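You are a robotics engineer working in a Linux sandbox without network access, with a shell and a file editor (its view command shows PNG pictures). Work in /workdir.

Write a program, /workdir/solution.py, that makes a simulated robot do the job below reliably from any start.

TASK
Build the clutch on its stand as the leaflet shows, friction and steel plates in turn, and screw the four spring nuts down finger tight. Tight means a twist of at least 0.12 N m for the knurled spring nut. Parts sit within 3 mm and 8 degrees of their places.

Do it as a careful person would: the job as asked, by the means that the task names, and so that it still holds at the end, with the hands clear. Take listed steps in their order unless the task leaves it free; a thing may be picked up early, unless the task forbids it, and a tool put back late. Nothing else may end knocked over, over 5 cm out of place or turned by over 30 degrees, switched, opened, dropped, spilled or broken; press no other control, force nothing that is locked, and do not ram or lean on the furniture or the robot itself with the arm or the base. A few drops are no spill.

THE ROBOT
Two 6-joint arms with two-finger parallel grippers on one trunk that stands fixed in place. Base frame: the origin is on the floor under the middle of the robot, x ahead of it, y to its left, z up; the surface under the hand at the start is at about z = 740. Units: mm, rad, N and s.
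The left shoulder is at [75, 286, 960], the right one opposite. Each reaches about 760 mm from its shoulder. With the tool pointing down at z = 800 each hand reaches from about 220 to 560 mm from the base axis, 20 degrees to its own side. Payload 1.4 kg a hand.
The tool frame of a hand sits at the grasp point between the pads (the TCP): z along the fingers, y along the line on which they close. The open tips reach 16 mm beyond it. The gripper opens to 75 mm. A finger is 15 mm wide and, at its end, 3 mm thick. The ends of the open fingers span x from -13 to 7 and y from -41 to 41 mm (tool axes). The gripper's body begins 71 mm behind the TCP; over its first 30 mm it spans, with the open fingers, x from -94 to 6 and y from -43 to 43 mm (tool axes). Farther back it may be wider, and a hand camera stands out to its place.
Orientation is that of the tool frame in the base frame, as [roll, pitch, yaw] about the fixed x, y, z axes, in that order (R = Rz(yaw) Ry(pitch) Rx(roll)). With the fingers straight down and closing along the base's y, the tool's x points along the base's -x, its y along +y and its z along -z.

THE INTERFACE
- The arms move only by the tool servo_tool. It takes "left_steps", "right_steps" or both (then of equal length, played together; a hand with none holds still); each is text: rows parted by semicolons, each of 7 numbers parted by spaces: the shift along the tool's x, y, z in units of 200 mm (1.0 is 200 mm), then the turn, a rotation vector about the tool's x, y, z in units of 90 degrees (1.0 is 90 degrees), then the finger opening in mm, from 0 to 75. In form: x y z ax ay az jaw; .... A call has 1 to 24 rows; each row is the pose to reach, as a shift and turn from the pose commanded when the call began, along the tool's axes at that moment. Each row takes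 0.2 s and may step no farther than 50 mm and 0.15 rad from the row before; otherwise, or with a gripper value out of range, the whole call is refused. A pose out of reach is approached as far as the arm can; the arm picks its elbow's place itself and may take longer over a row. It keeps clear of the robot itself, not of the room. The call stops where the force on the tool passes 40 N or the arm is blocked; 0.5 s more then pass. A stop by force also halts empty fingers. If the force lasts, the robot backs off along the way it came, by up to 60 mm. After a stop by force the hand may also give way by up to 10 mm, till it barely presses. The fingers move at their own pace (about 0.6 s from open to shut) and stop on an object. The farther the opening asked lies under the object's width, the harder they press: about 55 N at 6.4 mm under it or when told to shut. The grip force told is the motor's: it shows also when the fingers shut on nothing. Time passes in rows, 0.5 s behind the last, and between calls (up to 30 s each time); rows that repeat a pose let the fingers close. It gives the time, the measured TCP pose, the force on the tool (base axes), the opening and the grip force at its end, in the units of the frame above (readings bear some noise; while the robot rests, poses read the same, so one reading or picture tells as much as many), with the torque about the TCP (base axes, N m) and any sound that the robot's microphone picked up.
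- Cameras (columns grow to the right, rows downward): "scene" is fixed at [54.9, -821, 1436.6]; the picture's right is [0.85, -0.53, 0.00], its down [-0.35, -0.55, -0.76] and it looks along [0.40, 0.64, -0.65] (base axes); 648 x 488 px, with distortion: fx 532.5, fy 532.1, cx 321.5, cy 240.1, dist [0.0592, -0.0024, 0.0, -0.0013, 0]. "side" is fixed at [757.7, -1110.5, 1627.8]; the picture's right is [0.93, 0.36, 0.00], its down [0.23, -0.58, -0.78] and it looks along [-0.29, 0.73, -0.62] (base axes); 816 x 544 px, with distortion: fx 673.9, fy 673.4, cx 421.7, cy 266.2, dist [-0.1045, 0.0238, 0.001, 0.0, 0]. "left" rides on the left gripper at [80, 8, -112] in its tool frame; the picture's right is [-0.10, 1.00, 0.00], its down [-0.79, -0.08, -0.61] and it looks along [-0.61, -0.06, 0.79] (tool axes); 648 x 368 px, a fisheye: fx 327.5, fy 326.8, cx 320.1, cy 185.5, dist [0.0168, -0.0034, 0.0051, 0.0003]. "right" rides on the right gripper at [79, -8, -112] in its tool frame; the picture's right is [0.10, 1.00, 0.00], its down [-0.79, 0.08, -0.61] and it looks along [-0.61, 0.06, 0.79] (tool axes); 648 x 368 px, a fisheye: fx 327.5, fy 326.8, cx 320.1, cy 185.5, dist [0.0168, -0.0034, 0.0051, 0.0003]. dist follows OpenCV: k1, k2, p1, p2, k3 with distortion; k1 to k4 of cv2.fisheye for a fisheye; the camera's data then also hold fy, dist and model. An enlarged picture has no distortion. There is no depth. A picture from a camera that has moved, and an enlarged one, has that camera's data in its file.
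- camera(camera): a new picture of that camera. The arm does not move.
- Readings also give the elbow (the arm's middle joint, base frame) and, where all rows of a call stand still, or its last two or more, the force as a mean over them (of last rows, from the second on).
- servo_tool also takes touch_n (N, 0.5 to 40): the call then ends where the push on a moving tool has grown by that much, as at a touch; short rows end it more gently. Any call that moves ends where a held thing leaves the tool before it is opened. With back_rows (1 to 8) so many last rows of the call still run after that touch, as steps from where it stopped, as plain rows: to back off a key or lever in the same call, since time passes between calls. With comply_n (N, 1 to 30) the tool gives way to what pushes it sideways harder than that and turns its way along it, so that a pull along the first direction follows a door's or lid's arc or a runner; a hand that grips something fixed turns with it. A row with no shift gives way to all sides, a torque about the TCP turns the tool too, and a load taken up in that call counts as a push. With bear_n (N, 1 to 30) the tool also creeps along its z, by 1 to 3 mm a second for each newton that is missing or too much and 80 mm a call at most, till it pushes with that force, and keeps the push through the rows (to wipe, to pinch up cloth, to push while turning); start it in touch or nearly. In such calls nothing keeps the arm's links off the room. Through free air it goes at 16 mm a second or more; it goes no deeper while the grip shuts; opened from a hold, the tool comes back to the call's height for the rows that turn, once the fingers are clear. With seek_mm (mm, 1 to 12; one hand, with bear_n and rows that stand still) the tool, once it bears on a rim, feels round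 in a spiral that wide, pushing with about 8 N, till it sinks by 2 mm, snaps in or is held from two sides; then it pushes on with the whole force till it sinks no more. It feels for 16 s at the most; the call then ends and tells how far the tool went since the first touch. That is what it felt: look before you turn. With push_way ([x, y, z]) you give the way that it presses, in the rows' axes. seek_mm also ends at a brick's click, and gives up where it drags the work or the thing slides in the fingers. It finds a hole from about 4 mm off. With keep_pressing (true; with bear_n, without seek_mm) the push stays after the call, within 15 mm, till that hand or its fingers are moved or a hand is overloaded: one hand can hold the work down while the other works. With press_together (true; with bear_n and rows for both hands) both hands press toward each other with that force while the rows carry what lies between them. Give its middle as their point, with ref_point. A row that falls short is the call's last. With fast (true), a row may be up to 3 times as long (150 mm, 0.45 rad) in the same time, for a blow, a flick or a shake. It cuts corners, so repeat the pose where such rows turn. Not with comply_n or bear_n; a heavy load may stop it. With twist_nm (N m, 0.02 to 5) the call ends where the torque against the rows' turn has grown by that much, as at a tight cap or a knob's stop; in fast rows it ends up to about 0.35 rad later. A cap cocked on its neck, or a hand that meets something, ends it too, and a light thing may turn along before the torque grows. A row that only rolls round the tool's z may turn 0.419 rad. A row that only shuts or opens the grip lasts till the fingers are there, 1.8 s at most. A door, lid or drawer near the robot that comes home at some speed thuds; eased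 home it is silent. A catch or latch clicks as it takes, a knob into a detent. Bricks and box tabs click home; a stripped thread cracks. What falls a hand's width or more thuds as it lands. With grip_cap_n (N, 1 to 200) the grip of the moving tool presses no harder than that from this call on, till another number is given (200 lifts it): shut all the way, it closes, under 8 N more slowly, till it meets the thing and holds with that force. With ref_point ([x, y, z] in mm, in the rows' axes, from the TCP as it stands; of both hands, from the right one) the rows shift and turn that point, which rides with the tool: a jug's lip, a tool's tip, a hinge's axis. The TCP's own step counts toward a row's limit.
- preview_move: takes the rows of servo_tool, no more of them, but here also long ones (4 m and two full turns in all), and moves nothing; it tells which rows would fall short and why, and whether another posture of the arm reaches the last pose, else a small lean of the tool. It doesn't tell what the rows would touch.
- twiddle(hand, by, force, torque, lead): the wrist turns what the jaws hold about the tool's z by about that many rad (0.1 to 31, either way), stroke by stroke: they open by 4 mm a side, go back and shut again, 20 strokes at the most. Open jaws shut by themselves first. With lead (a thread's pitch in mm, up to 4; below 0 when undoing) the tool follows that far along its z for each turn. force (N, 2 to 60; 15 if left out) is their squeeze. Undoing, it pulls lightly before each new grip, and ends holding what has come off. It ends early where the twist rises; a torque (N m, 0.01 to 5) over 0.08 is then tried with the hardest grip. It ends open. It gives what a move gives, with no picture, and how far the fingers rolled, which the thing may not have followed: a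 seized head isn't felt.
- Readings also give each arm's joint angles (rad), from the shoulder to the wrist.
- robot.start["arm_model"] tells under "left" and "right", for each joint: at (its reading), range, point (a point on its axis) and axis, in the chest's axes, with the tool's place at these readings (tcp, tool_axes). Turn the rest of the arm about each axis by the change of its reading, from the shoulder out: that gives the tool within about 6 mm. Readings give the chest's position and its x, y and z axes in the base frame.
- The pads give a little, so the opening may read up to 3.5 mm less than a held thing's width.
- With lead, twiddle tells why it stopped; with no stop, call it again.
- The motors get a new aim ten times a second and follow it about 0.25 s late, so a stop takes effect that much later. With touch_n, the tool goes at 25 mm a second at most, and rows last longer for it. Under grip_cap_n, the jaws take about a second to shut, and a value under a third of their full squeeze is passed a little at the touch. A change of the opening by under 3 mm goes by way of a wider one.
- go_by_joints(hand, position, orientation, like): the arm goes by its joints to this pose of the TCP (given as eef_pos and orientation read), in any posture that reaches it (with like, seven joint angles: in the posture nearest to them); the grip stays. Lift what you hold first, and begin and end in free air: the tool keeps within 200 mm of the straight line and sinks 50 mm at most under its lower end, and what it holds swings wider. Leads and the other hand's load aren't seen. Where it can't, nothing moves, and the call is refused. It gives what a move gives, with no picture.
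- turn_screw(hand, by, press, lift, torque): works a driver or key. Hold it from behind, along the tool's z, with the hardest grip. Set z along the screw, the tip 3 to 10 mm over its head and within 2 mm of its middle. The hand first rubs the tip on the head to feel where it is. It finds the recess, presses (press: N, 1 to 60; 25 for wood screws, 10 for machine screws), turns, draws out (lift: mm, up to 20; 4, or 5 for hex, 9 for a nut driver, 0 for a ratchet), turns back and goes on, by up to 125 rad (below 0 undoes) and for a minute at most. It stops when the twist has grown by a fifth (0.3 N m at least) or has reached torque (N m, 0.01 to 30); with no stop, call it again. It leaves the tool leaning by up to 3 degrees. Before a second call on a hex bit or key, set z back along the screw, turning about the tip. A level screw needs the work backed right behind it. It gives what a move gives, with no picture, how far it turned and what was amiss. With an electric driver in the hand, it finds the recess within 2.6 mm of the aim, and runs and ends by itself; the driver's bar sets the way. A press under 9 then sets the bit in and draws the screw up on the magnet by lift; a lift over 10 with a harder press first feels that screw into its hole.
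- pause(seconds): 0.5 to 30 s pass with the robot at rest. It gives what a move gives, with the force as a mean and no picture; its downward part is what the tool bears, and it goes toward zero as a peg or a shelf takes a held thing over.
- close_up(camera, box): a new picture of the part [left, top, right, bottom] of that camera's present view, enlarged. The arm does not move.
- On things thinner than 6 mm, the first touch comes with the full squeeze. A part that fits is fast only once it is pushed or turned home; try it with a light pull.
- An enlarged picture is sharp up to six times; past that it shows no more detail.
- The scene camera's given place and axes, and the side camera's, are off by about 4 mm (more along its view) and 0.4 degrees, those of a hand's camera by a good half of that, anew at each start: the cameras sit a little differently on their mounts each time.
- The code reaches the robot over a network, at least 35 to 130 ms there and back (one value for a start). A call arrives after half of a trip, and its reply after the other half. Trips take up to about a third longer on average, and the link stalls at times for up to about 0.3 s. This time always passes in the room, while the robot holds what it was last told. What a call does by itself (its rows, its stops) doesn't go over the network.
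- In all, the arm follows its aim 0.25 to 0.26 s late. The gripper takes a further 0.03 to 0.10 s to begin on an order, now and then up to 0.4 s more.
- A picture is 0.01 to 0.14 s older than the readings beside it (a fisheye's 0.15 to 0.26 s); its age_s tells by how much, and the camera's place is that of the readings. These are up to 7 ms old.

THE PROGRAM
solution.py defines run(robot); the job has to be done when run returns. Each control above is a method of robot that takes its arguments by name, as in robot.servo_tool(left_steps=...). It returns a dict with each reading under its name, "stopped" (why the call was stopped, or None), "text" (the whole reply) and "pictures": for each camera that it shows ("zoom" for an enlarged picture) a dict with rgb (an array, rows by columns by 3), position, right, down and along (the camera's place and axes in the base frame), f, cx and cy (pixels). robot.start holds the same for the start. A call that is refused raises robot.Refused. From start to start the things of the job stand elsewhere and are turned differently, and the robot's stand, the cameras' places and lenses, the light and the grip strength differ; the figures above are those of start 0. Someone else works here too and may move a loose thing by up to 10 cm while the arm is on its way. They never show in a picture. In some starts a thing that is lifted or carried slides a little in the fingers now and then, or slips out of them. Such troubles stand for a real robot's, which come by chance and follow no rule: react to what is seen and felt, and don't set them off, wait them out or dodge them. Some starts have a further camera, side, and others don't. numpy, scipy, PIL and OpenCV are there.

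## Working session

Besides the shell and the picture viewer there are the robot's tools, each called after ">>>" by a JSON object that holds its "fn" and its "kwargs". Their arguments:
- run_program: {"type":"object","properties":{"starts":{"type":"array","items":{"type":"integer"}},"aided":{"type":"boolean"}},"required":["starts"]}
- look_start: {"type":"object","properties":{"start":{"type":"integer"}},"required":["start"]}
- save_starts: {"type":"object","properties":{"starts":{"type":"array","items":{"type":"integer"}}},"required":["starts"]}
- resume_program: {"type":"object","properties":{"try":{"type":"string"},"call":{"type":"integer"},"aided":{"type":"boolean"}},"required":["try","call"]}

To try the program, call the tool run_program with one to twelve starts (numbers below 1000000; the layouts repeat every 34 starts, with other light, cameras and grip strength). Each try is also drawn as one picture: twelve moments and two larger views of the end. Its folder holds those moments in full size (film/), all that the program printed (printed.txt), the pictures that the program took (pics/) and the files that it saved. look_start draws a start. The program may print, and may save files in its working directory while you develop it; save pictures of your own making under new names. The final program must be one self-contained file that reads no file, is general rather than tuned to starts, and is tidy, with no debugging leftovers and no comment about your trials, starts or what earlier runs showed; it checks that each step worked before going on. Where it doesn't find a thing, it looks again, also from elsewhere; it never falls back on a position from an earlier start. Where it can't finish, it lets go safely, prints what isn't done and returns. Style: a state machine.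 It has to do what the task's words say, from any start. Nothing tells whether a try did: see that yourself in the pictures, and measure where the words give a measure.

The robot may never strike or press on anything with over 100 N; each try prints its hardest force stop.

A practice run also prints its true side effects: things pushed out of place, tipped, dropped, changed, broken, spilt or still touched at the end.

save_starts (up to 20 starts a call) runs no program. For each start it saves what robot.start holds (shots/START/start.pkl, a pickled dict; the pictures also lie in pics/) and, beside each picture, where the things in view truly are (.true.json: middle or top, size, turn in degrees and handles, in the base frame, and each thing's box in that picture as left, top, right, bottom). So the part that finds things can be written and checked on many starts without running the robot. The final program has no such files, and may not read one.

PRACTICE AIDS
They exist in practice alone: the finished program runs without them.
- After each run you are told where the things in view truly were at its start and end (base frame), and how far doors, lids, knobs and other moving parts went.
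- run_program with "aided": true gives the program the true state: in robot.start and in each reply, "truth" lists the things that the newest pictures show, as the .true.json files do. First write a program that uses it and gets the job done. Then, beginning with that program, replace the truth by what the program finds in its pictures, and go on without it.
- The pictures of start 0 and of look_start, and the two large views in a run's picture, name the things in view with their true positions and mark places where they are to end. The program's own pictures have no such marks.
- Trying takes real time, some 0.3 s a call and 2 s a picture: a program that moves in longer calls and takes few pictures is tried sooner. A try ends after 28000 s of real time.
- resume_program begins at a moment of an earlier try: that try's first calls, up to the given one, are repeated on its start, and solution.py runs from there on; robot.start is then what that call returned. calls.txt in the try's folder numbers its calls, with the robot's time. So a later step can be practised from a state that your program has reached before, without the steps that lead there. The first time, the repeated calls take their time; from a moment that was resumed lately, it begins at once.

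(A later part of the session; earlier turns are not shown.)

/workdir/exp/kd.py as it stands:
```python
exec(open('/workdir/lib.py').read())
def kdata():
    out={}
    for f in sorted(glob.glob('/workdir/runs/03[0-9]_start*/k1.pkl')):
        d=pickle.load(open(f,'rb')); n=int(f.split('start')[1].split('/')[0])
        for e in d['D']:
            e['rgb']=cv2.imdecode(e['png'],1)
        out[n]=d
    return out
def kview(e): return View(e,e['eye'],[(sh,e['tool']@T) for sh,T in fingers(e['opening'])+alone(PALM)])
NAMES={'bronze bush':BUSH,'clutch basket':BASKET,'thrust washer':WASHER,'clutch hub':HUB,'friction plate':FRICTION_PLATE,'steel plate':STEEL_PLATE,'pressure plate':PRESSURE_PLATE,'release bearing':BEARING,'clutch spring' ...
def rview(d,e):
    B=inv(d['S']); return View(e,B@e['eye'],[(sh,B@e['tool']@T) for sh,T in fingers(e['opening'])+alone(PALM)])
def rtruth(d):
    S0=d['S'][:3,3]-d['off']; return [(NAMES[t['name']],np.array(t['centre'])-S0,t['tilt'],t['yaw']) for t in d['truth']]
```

View /workdir/v/a.png

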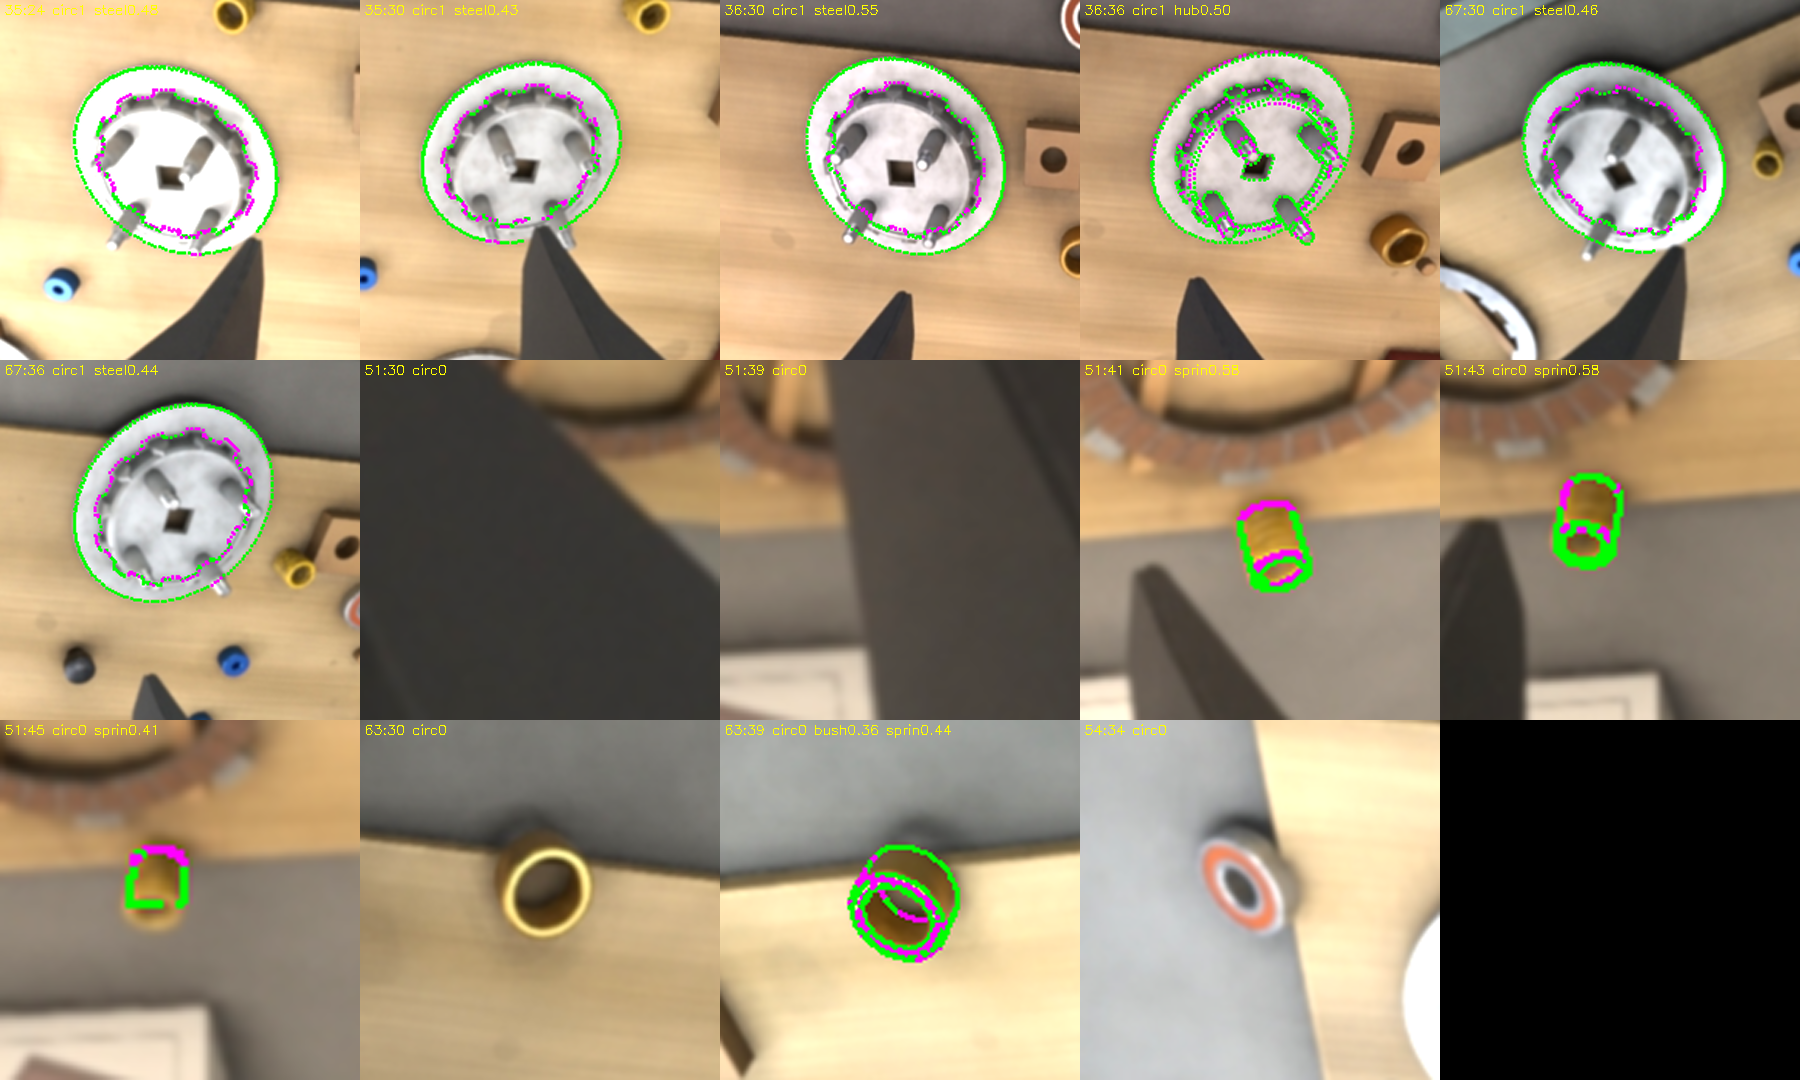

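```bash
cd /workdir; ./lg 039_start42 318 470 150 | grep -v "mate\|part m"; ./lg 039_start42 625 645 200; ./lg 039_start34 608 630 200; cat exp/p1.py
```

```text
 L319 look<advance m=0.19 n=358 [5.5 3.8 6.1 0.5 -0.4 -0.6]
 L319 found
[319] t523 w953 #8 SURVEY
[323] t533 w963 #8 LOOK left friction_plate[14. 361. -7.] t0 y-0 m0.46 r24 yaw -0 tilt 30 w15 TRUE [13. 360. -9.5] y-90 t0
 L325 look<advance m=0.38 n=365 [-4.6 5.6 -4.3 0.3 -0.2 -0.6]
 L325 found friction_plate[14. 360. -7.] t0 y0 m0.49
[325] t537 w968 #8 PICK left friction_plate[14. 360. -7.] t0 y0 m0.49 r24 yaw 90 tilt 30 w15 TRUE [13. 360. -9.5] y-90 t0
 sink left -1.4 [-1.5 0.4 0. ]
 L336 hold [-0.6 -0.5 0.2 -0. 0.5 0.1] tilt 0.3 open 14.6 sq 47 TRUE [13. 360. 36.5] y-90 t0
[336] t555 w989 #8 FIT
[336] t555 w989 #8 STAGE
 let go at [-117.3 222.7 -8.9] tilt 1 [-0.4 0.1 1.3]
[344] t575 w1015 #8 LOOK left friction_plate[-117. 223. -14.] t0 y-131 m0.49 r27 yaw -41 tilt 30 w15
 L346 look<advance m=0.48 n=108 [-3. 1.6 -0.5 0.4 0. -0.2]
 L346 found friction_plate[-114. 221. -14.] t0 y3 m0.47
[346] t577 w1018 #8 PICK left friction_plate[-114. 221. -14.] t0 y3 m0.47 r27 yaw -42 tilt 30 w15 TRUE [-114. 221. -16.5] y139 t0
 sink left 3.3 [-2.2 2.7 7.4]
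 L358 hold [0.6 0.4 -0.6 -0. -0.1 0. ] tilt 0.6 open 14.3 sq 53 TRUE [-117. 223. 25.5] y138 t1
[358] t595 w1049 #8 FIT
[358] t595 w1049 #8 STAGE
 let go at [-120.5 224.4 -15.7] tilt 1 [-0.7 -0.5 1.1]
[366] t610 w1067 #8 LOOK left friction_plate[-120. 224. -14.] t0 y4 m0.47 r27 yaw 4 tilt 30 w15
 L368 look<advance m=0.41 n=196 [-4.9 2.7 0.7 -0.3 -0.2 -0.7]
 L368 found friction_plate[-115. 222. -15.] t0 y4 m0.46
[368] t613 w1071 #8 PICK left friction_plate[-115. 222. -15.] t0 y4 m0.46 r27 yaw -41 tilt 30 w15 TRUE [-116. 223. -16.5] y139 t0
 sink left 3.4 [-1.8 2.9 7. ]
 L381 hold [-0.6 -1. -0.7 0.1 0. -0.2] tilt 0.7 open 14.0 sq 51 TRUE [-120. 226. 24.5] y139 t1
[381] t634 w1104 #8 FIT
[381] t634 w1104 #8 STAGE
 let go at [-119.1 223.9 -14.2] tilt 1 [-0.4 0.3 0.4]
[390] t650 w1126 #8 LOOK left friction_plate[-119. 224. -14.] t0 y3 m0.46 r27 yaw 3 tilt 30 w15
 L392 look<advance m=0.40 n=184 [-5.1 2.6 0.4 -0.3 -0.1 -0.7]
 L392 found friction_plate[-114. 222. -15.] t0 y4 m0.45
[392] t653 w1129 #8 PICK left friction_plate[-114. 222. -15.] t0 y4 m0.45 r27 yaw 4 tilt 30 w15 TRUE [-115. 222. -16.5] y138 t0
 sink left 3.2 [-3.8 1.7 8.3]
 L404 hold [-0.8 -0.5 -0.6 -0.1 0.1 -0.2] tilt 0.8 open 14.5 sq 47 TRUE [-119. 223. 25.5] y138 t1
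[404] t672 w1155 #8 FIT
[404] t672 w1155 #8 STAGE
 let go at [-120.2 224. -16.1] tilt 1 [-1.1 1.2 1.4]
[413] t690 w1211 #8 LOOK left friction_plate[-120. 224. -14.] t0 y-42 m0.45 r27 yaw -87 tilt 30 w15
 L415 look<advance m=0.51 n=113 [-1.7 0.7 -3.2 -0.5 -0.2 -0.7]
 L415 found friction_plate[-117. 224. -11.] t0 y3 m0.47
[415] t693 w1225 #8 PICK left friction_plate[-117. 224. -11.] t0 y3 m0.47 r27 yaw 3 tilt 30 w15 TRUE [-116. 222. -16.5] y93 t0
 sink left 3.0 [-1.7 2.3 5.3]
 L427 hold [0.1 -1.2 -0.5 -0. -0. 0. ] tilt 0.4 open 13.9 sq 52 TRUE [-120. 222. 25.5] y93 t0
[427] t713 w1278 #8 FIT
[427] t713 w1278 #8 STAGE
 let go at [-119. 223.8 -14.3] tilt 0 [-0.8 1.3 0.8]
[435] t730 w1300 #8 LOOK left friction_plate[-119. 224. -14.] t0 y-41 m0.47 r27 yaw -86 tilt 30 w15
 L437 look<advance m=0.50 n=123 [-1.7 0.6 -3.4 -0.5 -0.3 -0.5]
 L437 found friction_plate[-117. 224. -11.] t0 y4 m0.47
[437] t732 w1304 #8 PICK left friction_plate[-117. 224. -11.] t0 y4 m0.47 r27 yaw -86 tilt 30 w15 TRUE [-116. 222. -16.5] y49 t0
 sink left 3.4 [-0.9 1.3 4.3]
 L450 hold [0.6 0.2 -0.3 -0. 0. -0. ] tilt 0.8 open 14.1 sq 52 TRUE [-117. 225. 24.5] y49 t1
[450] t753 w1337 #8 FIT
 L453 hold [-0.1 0. -0. 0. 0. -0. ] tilt 0.6 open 14.1 sq 53 TRUE [-1. -1. 81.5] y120 t1
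 L454 see_site<fit m=0.37 n=1472 [0.4 1.5 1.7 -0.1 0.1 0.1] held [-1.3 -0.8 81.9] TRUE [-1. -1. 81.5] y120 t1
 L460 line_up<fit m=0.34 n=1189 [-1. -0.5 -0.7 0.1 -0.1 0. ] held [-0.5 1.8 41.1] TRUE [0. 1. 40.5] y120 t1
 L462 line_up<fit m=0.33 n=1189 [-1. -0.4 -0.1 0. -0. -0. ] held [1.7 -1.1 40.9] TRUE [2. -2. 40.5] y120 t0
 L464 line_up<fit m=0.34 n=1168 [0.5 -0. 0.1 -0. -0. -0. ] held [-0.6 0. 38.7] TRUE [0. 0. 38.5] y120 t0
 lined up [0.1 -0.4 40.5] [-0.7 0.4 -1.8 0.2 0.3 0.1]
 let go at [-0.6 0. 38.7] tilt 0 [-1.1 0.7 -0.6]
[466] t781 w1381 #8 CHECK
 L468 see_site<check m=0.36 n=2020 [0.4 1. 1.8 -0.1 0.1 0. ]
 L468 placed m=0.46 n=400 [-0.3 -0.2 0. -0. -0.2 0.3] TRUE [0. -1. 31.5] y120 t0
[468] t784 w1388 #9 LOOK left pressure_plate[-209. 10. -6.] t0 y2 m0.56 r26 yaw -88 tilt 45 w35 TRUE [-207. 9. -15.5] y-89 t0
 L470 look<advance m=0.48 n=237 [1.4 -2.7 1. -0.7 0. -0.2]
 L470 found pressure_plate[-209. 11. -4.] t0 y1 m0.47; spring_nut[-254. -67. -21.] t0 y7 m0.68; spring[-245. -124. -16.] t0 y2 m0.71
[470] t788 w1397 #9 PICK left pressure_plate[-209. 11. -4.] t0 y1 m0.47 r26 yaw -89 tilt 45 w35 TRUE [-207. 9. -15.5] y-89 t0
 L632 enter<fit m=0.29 n=1734 [-0.6 -0.7 -0.4 -0.1 -0.2 0. ] held [-16.7 -17.8 45.2] TRUE [-19. -20. 47.] y-129 t1
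 let go at [-16.7 -17.8 45.2] tilt 0 [0.1 1.3 4.8]
[634] t1063 w2117 #13 CHECK
 L636 see_site<check m=0.29 n=2335 [-0.1 -1. 1.9 0.1 -0.6 0. ]
 mate basket [0.2 -0.4 29.9] [0. -1. 9.5] y-105 t0 hub [0.3 0.2 91. ] [0. 0. 19.8] y1 t0 releas [0.3 0.2 16. ] [1. 1. 47.] y97 t0
 L636 placed m=0.32 n=136 [0.6 -0.1 -0.5 0.6 -1.5 0. ] TRUE [-18. -20. 42.] y-126 t0
[636] t1065 w2124 #14 LOOK right spring[-245. -124. -16.] t0 y2 m0.71 r23 yaw 38 tilt -12 w15 TRUE [-243. -123. -26.] y-18 t0
 L638 look<advance m=0.39 n=201 [-3.6 -0. -1.1 0.1 -0.9 -0.2]
 L638 found spring_nut[-254. -67. -20.] t0 y-2 m0.64; spring[-245. -124. -16.] t1 y3 m0.75
[638] t1072 w2136 #14 PICK right spring[-245. -124. -16.] t1 y3 m0.75 r23 yaw 38 tilt -12 w15 TRUE [-243. -123. -26.] y-18 t0
 L641 part m=0.18 n=264 [3.3 3.6 0.1]
Pick: the spring is not where it was
[641] t1079 w2145 #14 RECOVER
[642] t1082 w2151 #14 LOOK right spring[-245. -124. -16.] t1 y3 m0.75 r23 yaw -38 tilt -12 w15 TRUE [-243. -123. -26.] y-18 t0
Look: no clear way for the arm
[642] t1082 w2151 #14 RECOVER
[643] t1086 w2159 #14 LOOK right spring[-245. -124. -16.] t1 y3 m0.75 r23 yaw -38 tilt -12 w15 TRUE [-243. -123. -26.] y-18 t0
Look: no clear way for the arm
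[643] t1086 w2159 #14 RECOVER
[644] t1091 w2167 #14 LOOK right spring[-245. -124. -16.] t1 y3 m0.75 r23 yaw -38 tilt -12 w15 TRUE [-243. -123. -26.] y-18 t0
Look: no clear way for the arm
[644] t1091 w2168 #14 RECOVER
[645] t1096 w2175 #14 LOOK right spring[-245. -124. -16.] t1 y3 m0.75 r23 yaw -38 tilt -12 w15 TRUE [-243. -123. -26.] y-18 t0
Look: no clear way for the arm
[645] t1096 w2176 #14 RECOVER
[608] t1012 w2317 #15 CHECK
 L610 see_site<check m=0.26 n=2493 [-1.5 0.3 2.1 0.1 0.2 0. ]
 mate basket [0.5 -0.1 -18.8] [-1. 0. 9.5] y-109 t0 hub [0.3 -0.2 86.5] [0. 0. 19.8] y176 t0 releas [0.3 -0.2 -33.5] [-1. 0. 47.] y37 t0
 L610 placed m=0.45 n=201 [0.9 0.1 0.8 0.8 -0.2 -0. ]
[610] t1013 w2326 #16 LOOK right spring_nut[-246. -133. -20.] t0 y4 m0.70 r26 yaw 82 tilt 30 w16
 L612 look<advance m=0.44 n=195 [-1.8 2.2 -4.9 0. -0.7 0.2]
 L612 found spring_nut[-246. -133. -20.] t0 y0 m0.68
[612] t1023 w2346 #16 PICK right spring_nut[-246. -133. -20.] t0 y0 m0.68 r23 yaw 90 tilt 15 w16
 L615 part m=0.38 n=253 [0.5 -1.5 2.6]
 L617 part m=0.42 n=260 [-0.3 0.2 1.1]
 sink left 6.2 [-6. -1.5 38.4]
 [622] stopped: stopped in row 1 (right hand): the force on the tool passed its limit at 41 N (the readings are from after the stop); the commanded pose is now the measured one
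Pick: stopped in row 1 (right hand): the force on the tool passed its limit at 41 N (the readings are from after the stop); the commanded pose is now the measured one
[622] t1043 w2394 #16 RECOVER
 [623] stopped: stopped in row 3 (right hand): the held thing left the tool; the commanded pose is now the measured one
Recover: stopped in row 3 (right hand): the held thing left the tool; the commanded pose is now the measured one
[623] t1044 w2397 #16 RECOVER
[624] t1047 w2408 #16 LOOK right spring_nut[-246. -133. -20.] t0 y0 m0.68 r25 yaw 60 tilt 15 w16
 L626 look<advance m=0.35 n=192 [-1.6 0.2 -0.9 -0.1 0.8 -0.2]
 L626 found spring_nut[-235. -132. -21.] t0 y0 m0.68
[626] t1055 w2426 #16 PICK right spring_nut[-235. -132. -21.] t0 y0 m0.68 r22 yaw -0 tilt 0 w16
 L629 part m=0.38 n=247 [-0.4 0.3 -0.3]
exec(open('/workdir/exp/kd.py').read())
class Rob:
    def __init__(s,st): s.start=st
def setup(n):
    st=pickle.load(open(f'/workdir/shots/{n}/start.pkl','rb')); T={}
    for f in glob.glob(f'/workdir/shots/{n}/pics/*.true.json'):
        j=json.load(open(f)); j=j if isinstance(j,list) else j['things']
        for t in j: T[(t['name'],tuple(t['centre']))]=t
    T=list(T.values()); w=[t for t in T if t['name']=='thrust washer'][0]['centre']; S=np.array([w[0]+187,w[1]-112,766.])
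    arms=[Arm(Rob(st),s) for s in ('right','left')]
    for a in arms: a.frame=pose(-S)
    room=Room(); room.trunk=pose(-S); room.leaflet=pose([max([150]+[t['centre'][0]-S[0]+40 for t in T]),0,-26]),230
    for t in T:
        k=NAMES[t['name']]
        if 15<t['tilt']%90<60 and t['tilt']<70 or 110<t['tilt']<170:
            c=np.array(t['centre'])-S; t['tilt']=min(t['tilt'],180-t['tilt']); t['yaw']=180 if c[0]<-215 else 0 if c[0]>85 else 90*np.sign(c[1])
        room.loose.append(Part(k,pose(np.array(t['centre'])-S)@spin(t['yaw'])@pose(R=rot(EY*t['tilt']*DEG))@pose(-EZ*k.height/2),.6))
    return S,arms,room
if __name__=='__main__':
  for n in map(int,sys.argv[1:]):
    S,arms,room=setup(n); builder=min(arms,key=lambda a:norm(a.span(np.zeros(3)))); out=[]; t0=time.time()
    for p in [p for p in room.loose if not p.kind.large and p.kind is not BUSH and norm(p.middle)<200 and hemmed_in(arms,room,p)]:
        b=max([make_plan(room,a,builder,STEPS[0],p,[]) for a in arms],key=lambda p:p.rating)
        if b.grasp is None: out.append('**early NOPLAN %s %s**'%(p.kind.name,p.middle.round())); continue
        T=b.spot@inv(b.grasp.local); m=Part(p.kind,T).middle; tool=p.T@b.grasp.local
        out.append('{%s %s %s t%.0f %.0f>%.0f @%.0f,%.0f res%.0f r%.0f}'%(p.kind.name,p.middle.round(),b.arm.side[0],tilt_of(p.T),hand_tilt(tool),hand_tilt(b.spot),m[0],m[1],tilt_of(T),b.rating))
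        p.T=pose([*m[:2],-16]) if abs(tilt_of(T)-90)>50 else T
    for step in STEPS:
        if step.kind is NUT: room.loose.append(Part(NUT,pose([-90,100,-16])))
        for move in range(4):
            P=[make_plan(room,a,builder,step,p,[]) for p in room.loose if p.kind is step.kind for a in arms]
            if not P: out.append('(%s?)'%step.kind.name); break
            b=max(P,key=lambda p:p.rating)
            if b.grasp is None: out.append('**%s NOPLAN %s t%.0f**'%(step.kind.name,b.part.middle.round(),tilt_of(b.part.T))); room.loose.remove(b.part); break
            room.loose.remove(b.part); tool=b.part.T@b.grasp.local
            if b.spot is None:
                out.append('%s%s%.0f/%.0f'%(step.kind.name.split()[-1][:2] if not step.kind.large else step.kind.name[:2],b.arm.side[0].upper(),hand_tilt(tool),b.rating)); break
            T=b.spot@inv(b.grasp.local); m=Part(step.kind,T).middle; lean=tilt_of(T) if step.kind is PIN else min(tilt_of(T),180-tilt_of(T))
            out.append('[%s %s t%.0f %.0f>%.0f @%.0f,%.0f res%.0f r%.0f]'%(step.kind.name,b.arm.side[0],tilt_of(b.part.T),hand_tilt(tool),hand_tilt(b.spot),m[0],m[1],lean,b.rating))
            if lean<40: T=pose([*m[:2],-16+6.5*(step.kind in PLATES)])@spin(yaw_of(T))
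            else: T=pose([*m[:2],-16+step.kind.radius-(step.kind is PIN)])@spin(np.arctan2(T[1,2],T[0,2])/DEG)@pose(R=rot(EY*(76 if step.kind is PIN else 90)*DEG))@pose(-EZ*step.kind.height/2)
            room.loose.append(Part(step.kind,T))
        room.built.append(Part(step.kind,step.datum(room)@step.places(room)[0]))
    print(n,S[:2],builder.side,' '.join(out),'%.0fs'%(time.time()-t0),flush=True)
```

```bash
cd /workdir; wc -l src/*.py; cat src/i_hand.py
```

```text
   139 src/a_geometry.py
   239 src/b_shapes.py
   188 src/c_vision.py
   229 src/d_arm.py
   205 src/e_room.py
   309 src/f_finding.py
   291 src/g_plan.py
   147 src/h_rig.py
   230 src/i_hand.py
   322 src/j_job.py
  2299 total


# ---------------------------------------------------------------------------
# Handiwork: taking a part, setting it down, bringing it into its place, and turning a nut.
# ---------------------------------------------------------------------------

class Fitter(Rig):
    LIGHT_GRIP = NUT.width - 2.5  # the pads slip on a nut that has come home
    CLEAR_OF_NUT = NUT.width + 9
    TWIST = 0.2                   # N m, well over what counts as tight

    def __init__(self, robot):
        super().__init__(robot)
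        self.width = 0  # of the held part, between the pads

    def home_on_part(self, part, doubt, span):
        """Learns where the arm is from a part. Tells whether that is seen in its place, or else is hidden from here."""
        kind = part.kind
        view = self.arm.look(part.middle, kind.radius + span + 4)
        view.neighbours = self.room.fixture
        fit = locate(view, kind.detail, part.T, doubt, span, (0,) if kind.period else kind.turns, kind.grain)
        if fit.match < 0.2 or fit.count < 40:
            return view.shows(part.skin + 2 * EZ).mean() < 0.5
        own_turn = 0 if kind.period else yaw_of(inv(part.T) @ fit.T)
        self.arm.frame = part.T @ spin(own_turn) @ inv(fit.T) @ self.arm.frame
        return True

    def take(self, part, grasp):
        """Closes in on the part by eye, grips it and lifts it."""
        arm, tool = self.arm, part.T @ grasp.local
        vantage = self.over(tool, 75 if part.kind.large else 45, grasp.opening, point=part.middle)
        self.go(vantage, grasp.opening)
        arm.settle(vantage, tries=1)
        if not self.home_on_part(part, part.doubt(10, 4, 1, 6), 15):
            raise Trouble("the %s is not where it was" % part.kind.name)
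        tips = carry(tool, hand_points(0))[:, 2].min()
        hover = raised(tool, np.clip(part.skin[:, 2].max() + 4 - tips, 7, 14))
        for _ in range(3):
            arm.settle(hover, (1.5, 2), tries=2)
            if not self.home_on_part(part, part.doubt(3, 2, 1, 3), 5):
                raise Trouble("the %s has moved" % part.kind.name)
            if norm((arm.tool - hover)[:2, 3]) < 2.5:
                break
        arm.settle(arm.poised(tool, 4), (1.5, 1.5), tries=2)
        if arm.sink(tool[2, 3]) > 6.5:
            raise Trouble("the fingers do not get down beside the %s" % part.kind.name)
        arm.grip(max(0, grasp.width - 10))
        if not grasp.width - 4.5 < arm.opening < grasp.width + 4:
            arm.grip(grasp.opening)
            raise Trouble("the fingers missed the %s" % part.kind.name)
        if not part.upright:
            part.T = turned(part.T, wrap(hand_yaw(tool) - part.heading, 90), part.middle)
        self.room.loose.remove(part)
        self.held, self.hold, self.width = part, inv(arm.tool) @ part.T, grasp.width
        lifted = self.over(tool, 45, needed=-5)
        arm.rush(arm.line(lifted, 2))
        arm.glide(lifted)
        arm.sag = (arm.angles_for([lifted])[0] - arm.links) * part.kind.large
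        self.see_hold()

    def holding(self):
        return self.held is not None and self.arm.opening > self.width - 5 and self.arm.squeeze > 8

    def see_hold(self):
        """Measures how the part sits between the fingers."""
        arm, kind = self.arm, self.held.kind
        if not self.holding():
            raise Trouble("the %s has slipped out" % kind.name)
        self.held.T = arm.tool @ self.hold
        view, lean = arm.look(self.held.middle, kind.radius + 14), 1.5 if self.held.upright else 4
        fit = locate(view, kind.detail, self.held.T, self.held.doubt(3, 3, lean, 4), 4, kind.turns, kind.grain)
        if fit.match < 0.3:
            swings = [arm.tool @ pose(R=rot(EY * a * DEG)) @ self.hold for a in range(-24, 25, 8)]
            slid = best_of(locate(view, kind.detail, T, self.held.doubt(8, 3, 5, 5), 12, kind.turns[::2], kind.grain)
                           for T in swings)
            fit = slid if slid.match > 1.25 * fit.match else fit
        if fit.match < 0.15:
            raise Trouble("the %s is not to be seen in the hand" % kind.name)
        self.held.T = steadied(view, kind, fit.T, self.held.T)
        self.hold = inv(arm.tool) @ self.held.T

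    def has_slid(self, view):
        """Whether the picture shows the held part elsewhere than it was."""
        if not self.holding():
            return True
        body, T = self.held.kind.detail, self.arm.tool @ self.hold
        view.blockers = []
        stays = refine(view, body, T, T, [0.3] * 6, (2, 2))
        moves = locate(view, body, T, self.held.doubt(3, 1, 2, 2), 5, tries=2)
        return moves.match > 1.3 * stays.match and norm(np.subtract(*view.project([T[:3, 3], moves.T[:3, 3]]))) > 4

    def let_go(self, gap):
        self.arm.grip(self.width + 2 * gap)
        self.held, self.arm.sag = None, np.zeros(6)

    def withdraw(self):
        """Raises the hand straight out from among the parts."""
        arm = self.arm
        lowest = carry(arm.tool, self.points())[:, 2].min()
        clear = self.room.top + 8 if norm(arm.tool[:2, 3]) < 110 else Room.CRUISE
        if lowest < clear:
            arm.glide(self.over(arm.tool, clear - lowest, needed=-20))

    def set_down(self, spot):
        """Lowers the held part onto the board at the tool pose spot, and leaves it there."""
        arm, part = self.arm, self.held
        above = self.over(spot, 30)
        self.go(above)
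        arm.settle(above, tries=1)
        arm.settle(arm.poised(spot, 8), (3, 2), tries=2)
        arm.dip(6)
        while arm.tool[2, 3] > spot[2, 3] - 10 and arm.dip(3, False) > 1.2:
            pass
        arm.ease()
        part.T = arm.tool @ self.hold
        self.let_go(WIDE_GAP)
        if part.lean < 45:
            part.T = pose((*part.middle[:2], BOARD_TOP)) @ spin(yaw_of(part.T))
        self.room.loose.append(part)
        self.withdraw()

    def see_clutch(self, doubt=(1.5, 1.5, 1, 0.3, 0.3, 0.1), radius=70):
        """A picture of the clutch, by which the arm learns where it is."""
        view = self.arm.look(EZ * min(self.room.top - 15, 45), radius)
        if self.held:
            view.blockers.append((self.held.kind.shape, self.arm.tool @ self.hold))
        body = self.room.assembly + [(part.kind.shape, part.T) for part in self.room.astray]
        for span in (2 * doubt[0], 30):
            if self.home(view, body, 25 * EZ, doubt, span, least=0.13):
                return view
        raise Trouble("the clutch is not to be seen")

    def see_site(self, mate=None):
        """A first picture of the clutch on arriving, which also tells how the parts that have play now sit."""
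        view = self.see_clutch((5, 5, 4, 1, 1, 0.1), 85)
        self.see_play(view, [BASKET, FRICTION_PLATE], 1.2, range(-21, 22, 3))
        self.see_play(view, [HUB, STEEL_PLATE, PRESSURE_PLATE, BEARING, SPRING, NUT], 0.5, range(-6, 7, 3))
        if mate is BEARING:
            self.see_play(view, [BEARING], 1.8, [0])
        return view

    def see_play(self, view, kinds, play, turns):
        """Finds how the built parts of some kinds have turned as one, and shifted within their play."""
        group = [part for part in self.room.built if part.kind in kinds]
        if not group:
            return
        others = [part for part in self.room.built + self.room.astray if part not in group]
        view.neighbours = alone(STAND) + [(part.kind.shape, part.T) for part in others]
        T = group[0].T
        shapes = [(part.kind.shape, inv(T) @ part.T) for part in group]
        starts = [fit.T for fit in scan(view, shapes, [T @ spin(turn) for turn in turns], 1, 0.8)[:2]] + [T]
        fit = best_of(refine(view, shapes, start, pose(T[2, 3] * EZ, start[:3, :3]), [0.5, 0.5, 0.1, 0.05, 0.05, 3],
                             (6, 4, 2.5, 2)) for start in starts)
        view.neighbours = []
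        if fit.match > 0.18 and fit.count > 30:
            shift = pose((*fit.T[:2, 3].clip(-play, play), T[2, 3])) @ spin(yaw_of(fit.T)) @ inv(T)
            for part in group + [part for part in self.room.astray if part.kind in kinds]:
                part.T = shift @ part.T

    def held_at(self):
        """Where the held part is now, after a look at the clutch and at the part."""
        if self.has_slid(self.see_clutch()):
            self.see_hold()
        return self.arm.tool @ self.hold

    def line_up(self, goal, within, drop):
        """Hovers so that a dip of the shoulder, by about drop, will bring the held part to the pose goal."""
        arm, aims, strayed = self.arm, [], False
        arm.settle(arm.poised(goal @ inv(self.hold), drop), (1, 1.5), tries=2)
        for attempt in range(14):
            hold, height = self.hold, self.held_at()[2, 3] - goal[2, 3]
            miss = norm((arm.tool_at(arm.nodded(arm.links, -max(height, 0) * bool(drop))) @ self.hold - goal)[:2, 3])
            if drop and height < -3 and miss < 2.5:
                return
            if miss < within * max(1, 0.5 + attempt / 8) and -3 < height < 3 + 2 * drop:
                return
            aims = aims[-2:] * (hold is self.hold) + [arm.nodded(arm.angles_for([goal @ inv(self.hold)])[0], drop)]
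            target = arm.tool_at(np.mean(aims, axis=0))
            if strayed and miss > 2.5:
                arm.settle(raised(target, 10), (1.2, 2), tries=4)
            strayed = miss > 2.5 and not strayed
            arm.settle(target, tries=1, gain=0.35)
        raise Trouble("the %s does not come to rest over its place" % self.held.kind.name)

    def enter(self, step, seat, release, twist):
        """Brings the held part past the rim at its gate, down to the height release.

        Where it lands on the rim, it is tried a little to each side.
        """
        arm, past = self.arm, max(step.gate - 3.5, release + 2.5)
        for aside in ((0, 0), (1.3, 0), (-1.3, 0), (0, 1.3), (0, -1.3), (2.4, 0), (-2.4, 0)):
            gate = pose(carry(spin(hand_yaw(arm.tool)), (*aside, step.gate - step.seat))) @ seat
            self.line_up(gate, step.within, 3.5)
            down = raised(gate, release - step.gate) @ inv(self.hold)
            arm.sink(down[2, 3] + max(step.gate - 2.5 - release, 0))
            if twist:
                arm.move(arm.arc(down, gate[:3, 3], -twist, 8)[1:])
            elif arm.tool[2, 3] > down[2, 3] + 1.5:
                arm.lower(down)
            arm.ease()
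            height = self.held_at()[2, 3]
            if height < past:
                return
            arm.glide(raised(arm.tool, step.gate + 5 - height))
        raise Trouble("the %s does not go in" % step.kind.name)

    def straddle(self, nut, yaw, tilt):
        """Lowers the open fingers about a nut on its stud. Tells where the stud is."""
        arm = self.arm
        above = self.over(nut_pose(nut.middle, yaw, tilt), 30, self.CLEAR_OF_NUT)
        self.go(above, self.CLEAR_OF_NUT)
        arm.settle(above, tries=1)
        self.see_site()
        tool = nut_pose(nut.middle, yaw, tilt)
        arm.settle(raised(tool, 16), (1.5, 2), tries=2)
        self.see_clutch()
        if norm(arm.settle(tool, (1.2, 1.5), tries=3)) > 5:
            raise Trouble("the fingers do not get down beside the nut")
        return nut.T[:3, 3]

    def stroke(self, start, post, angle, jaw, pace, **options):
        """Swings the open hand back to start, grips the nut and turns it clockwise. Tells why it stopped, if it did."""
        arm = self.arm
        behind = wrap(hand_yaw(start) - hand_yaw(arm.tool))
        back, forth = arm.arc(turned(start, -behind, post), post, behind, 17), arm.arc(start, post, -angle, pace)
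        rest = (back[-1] + forth[0]) / 2
        arm.move([arm.aim] + back[1:] + [rest, rest], [self.CLEAR_OF_NUT] * (len(back) + 1) + [jaw], fast=True)
        if abs(arm.opening - NUT.width) > 3.5 and jaw < NUT.width - 5:
            raise Trouble("the fingers missed the nut")
        return arm.send(forth[1:] + forth[-1:], **options)
```

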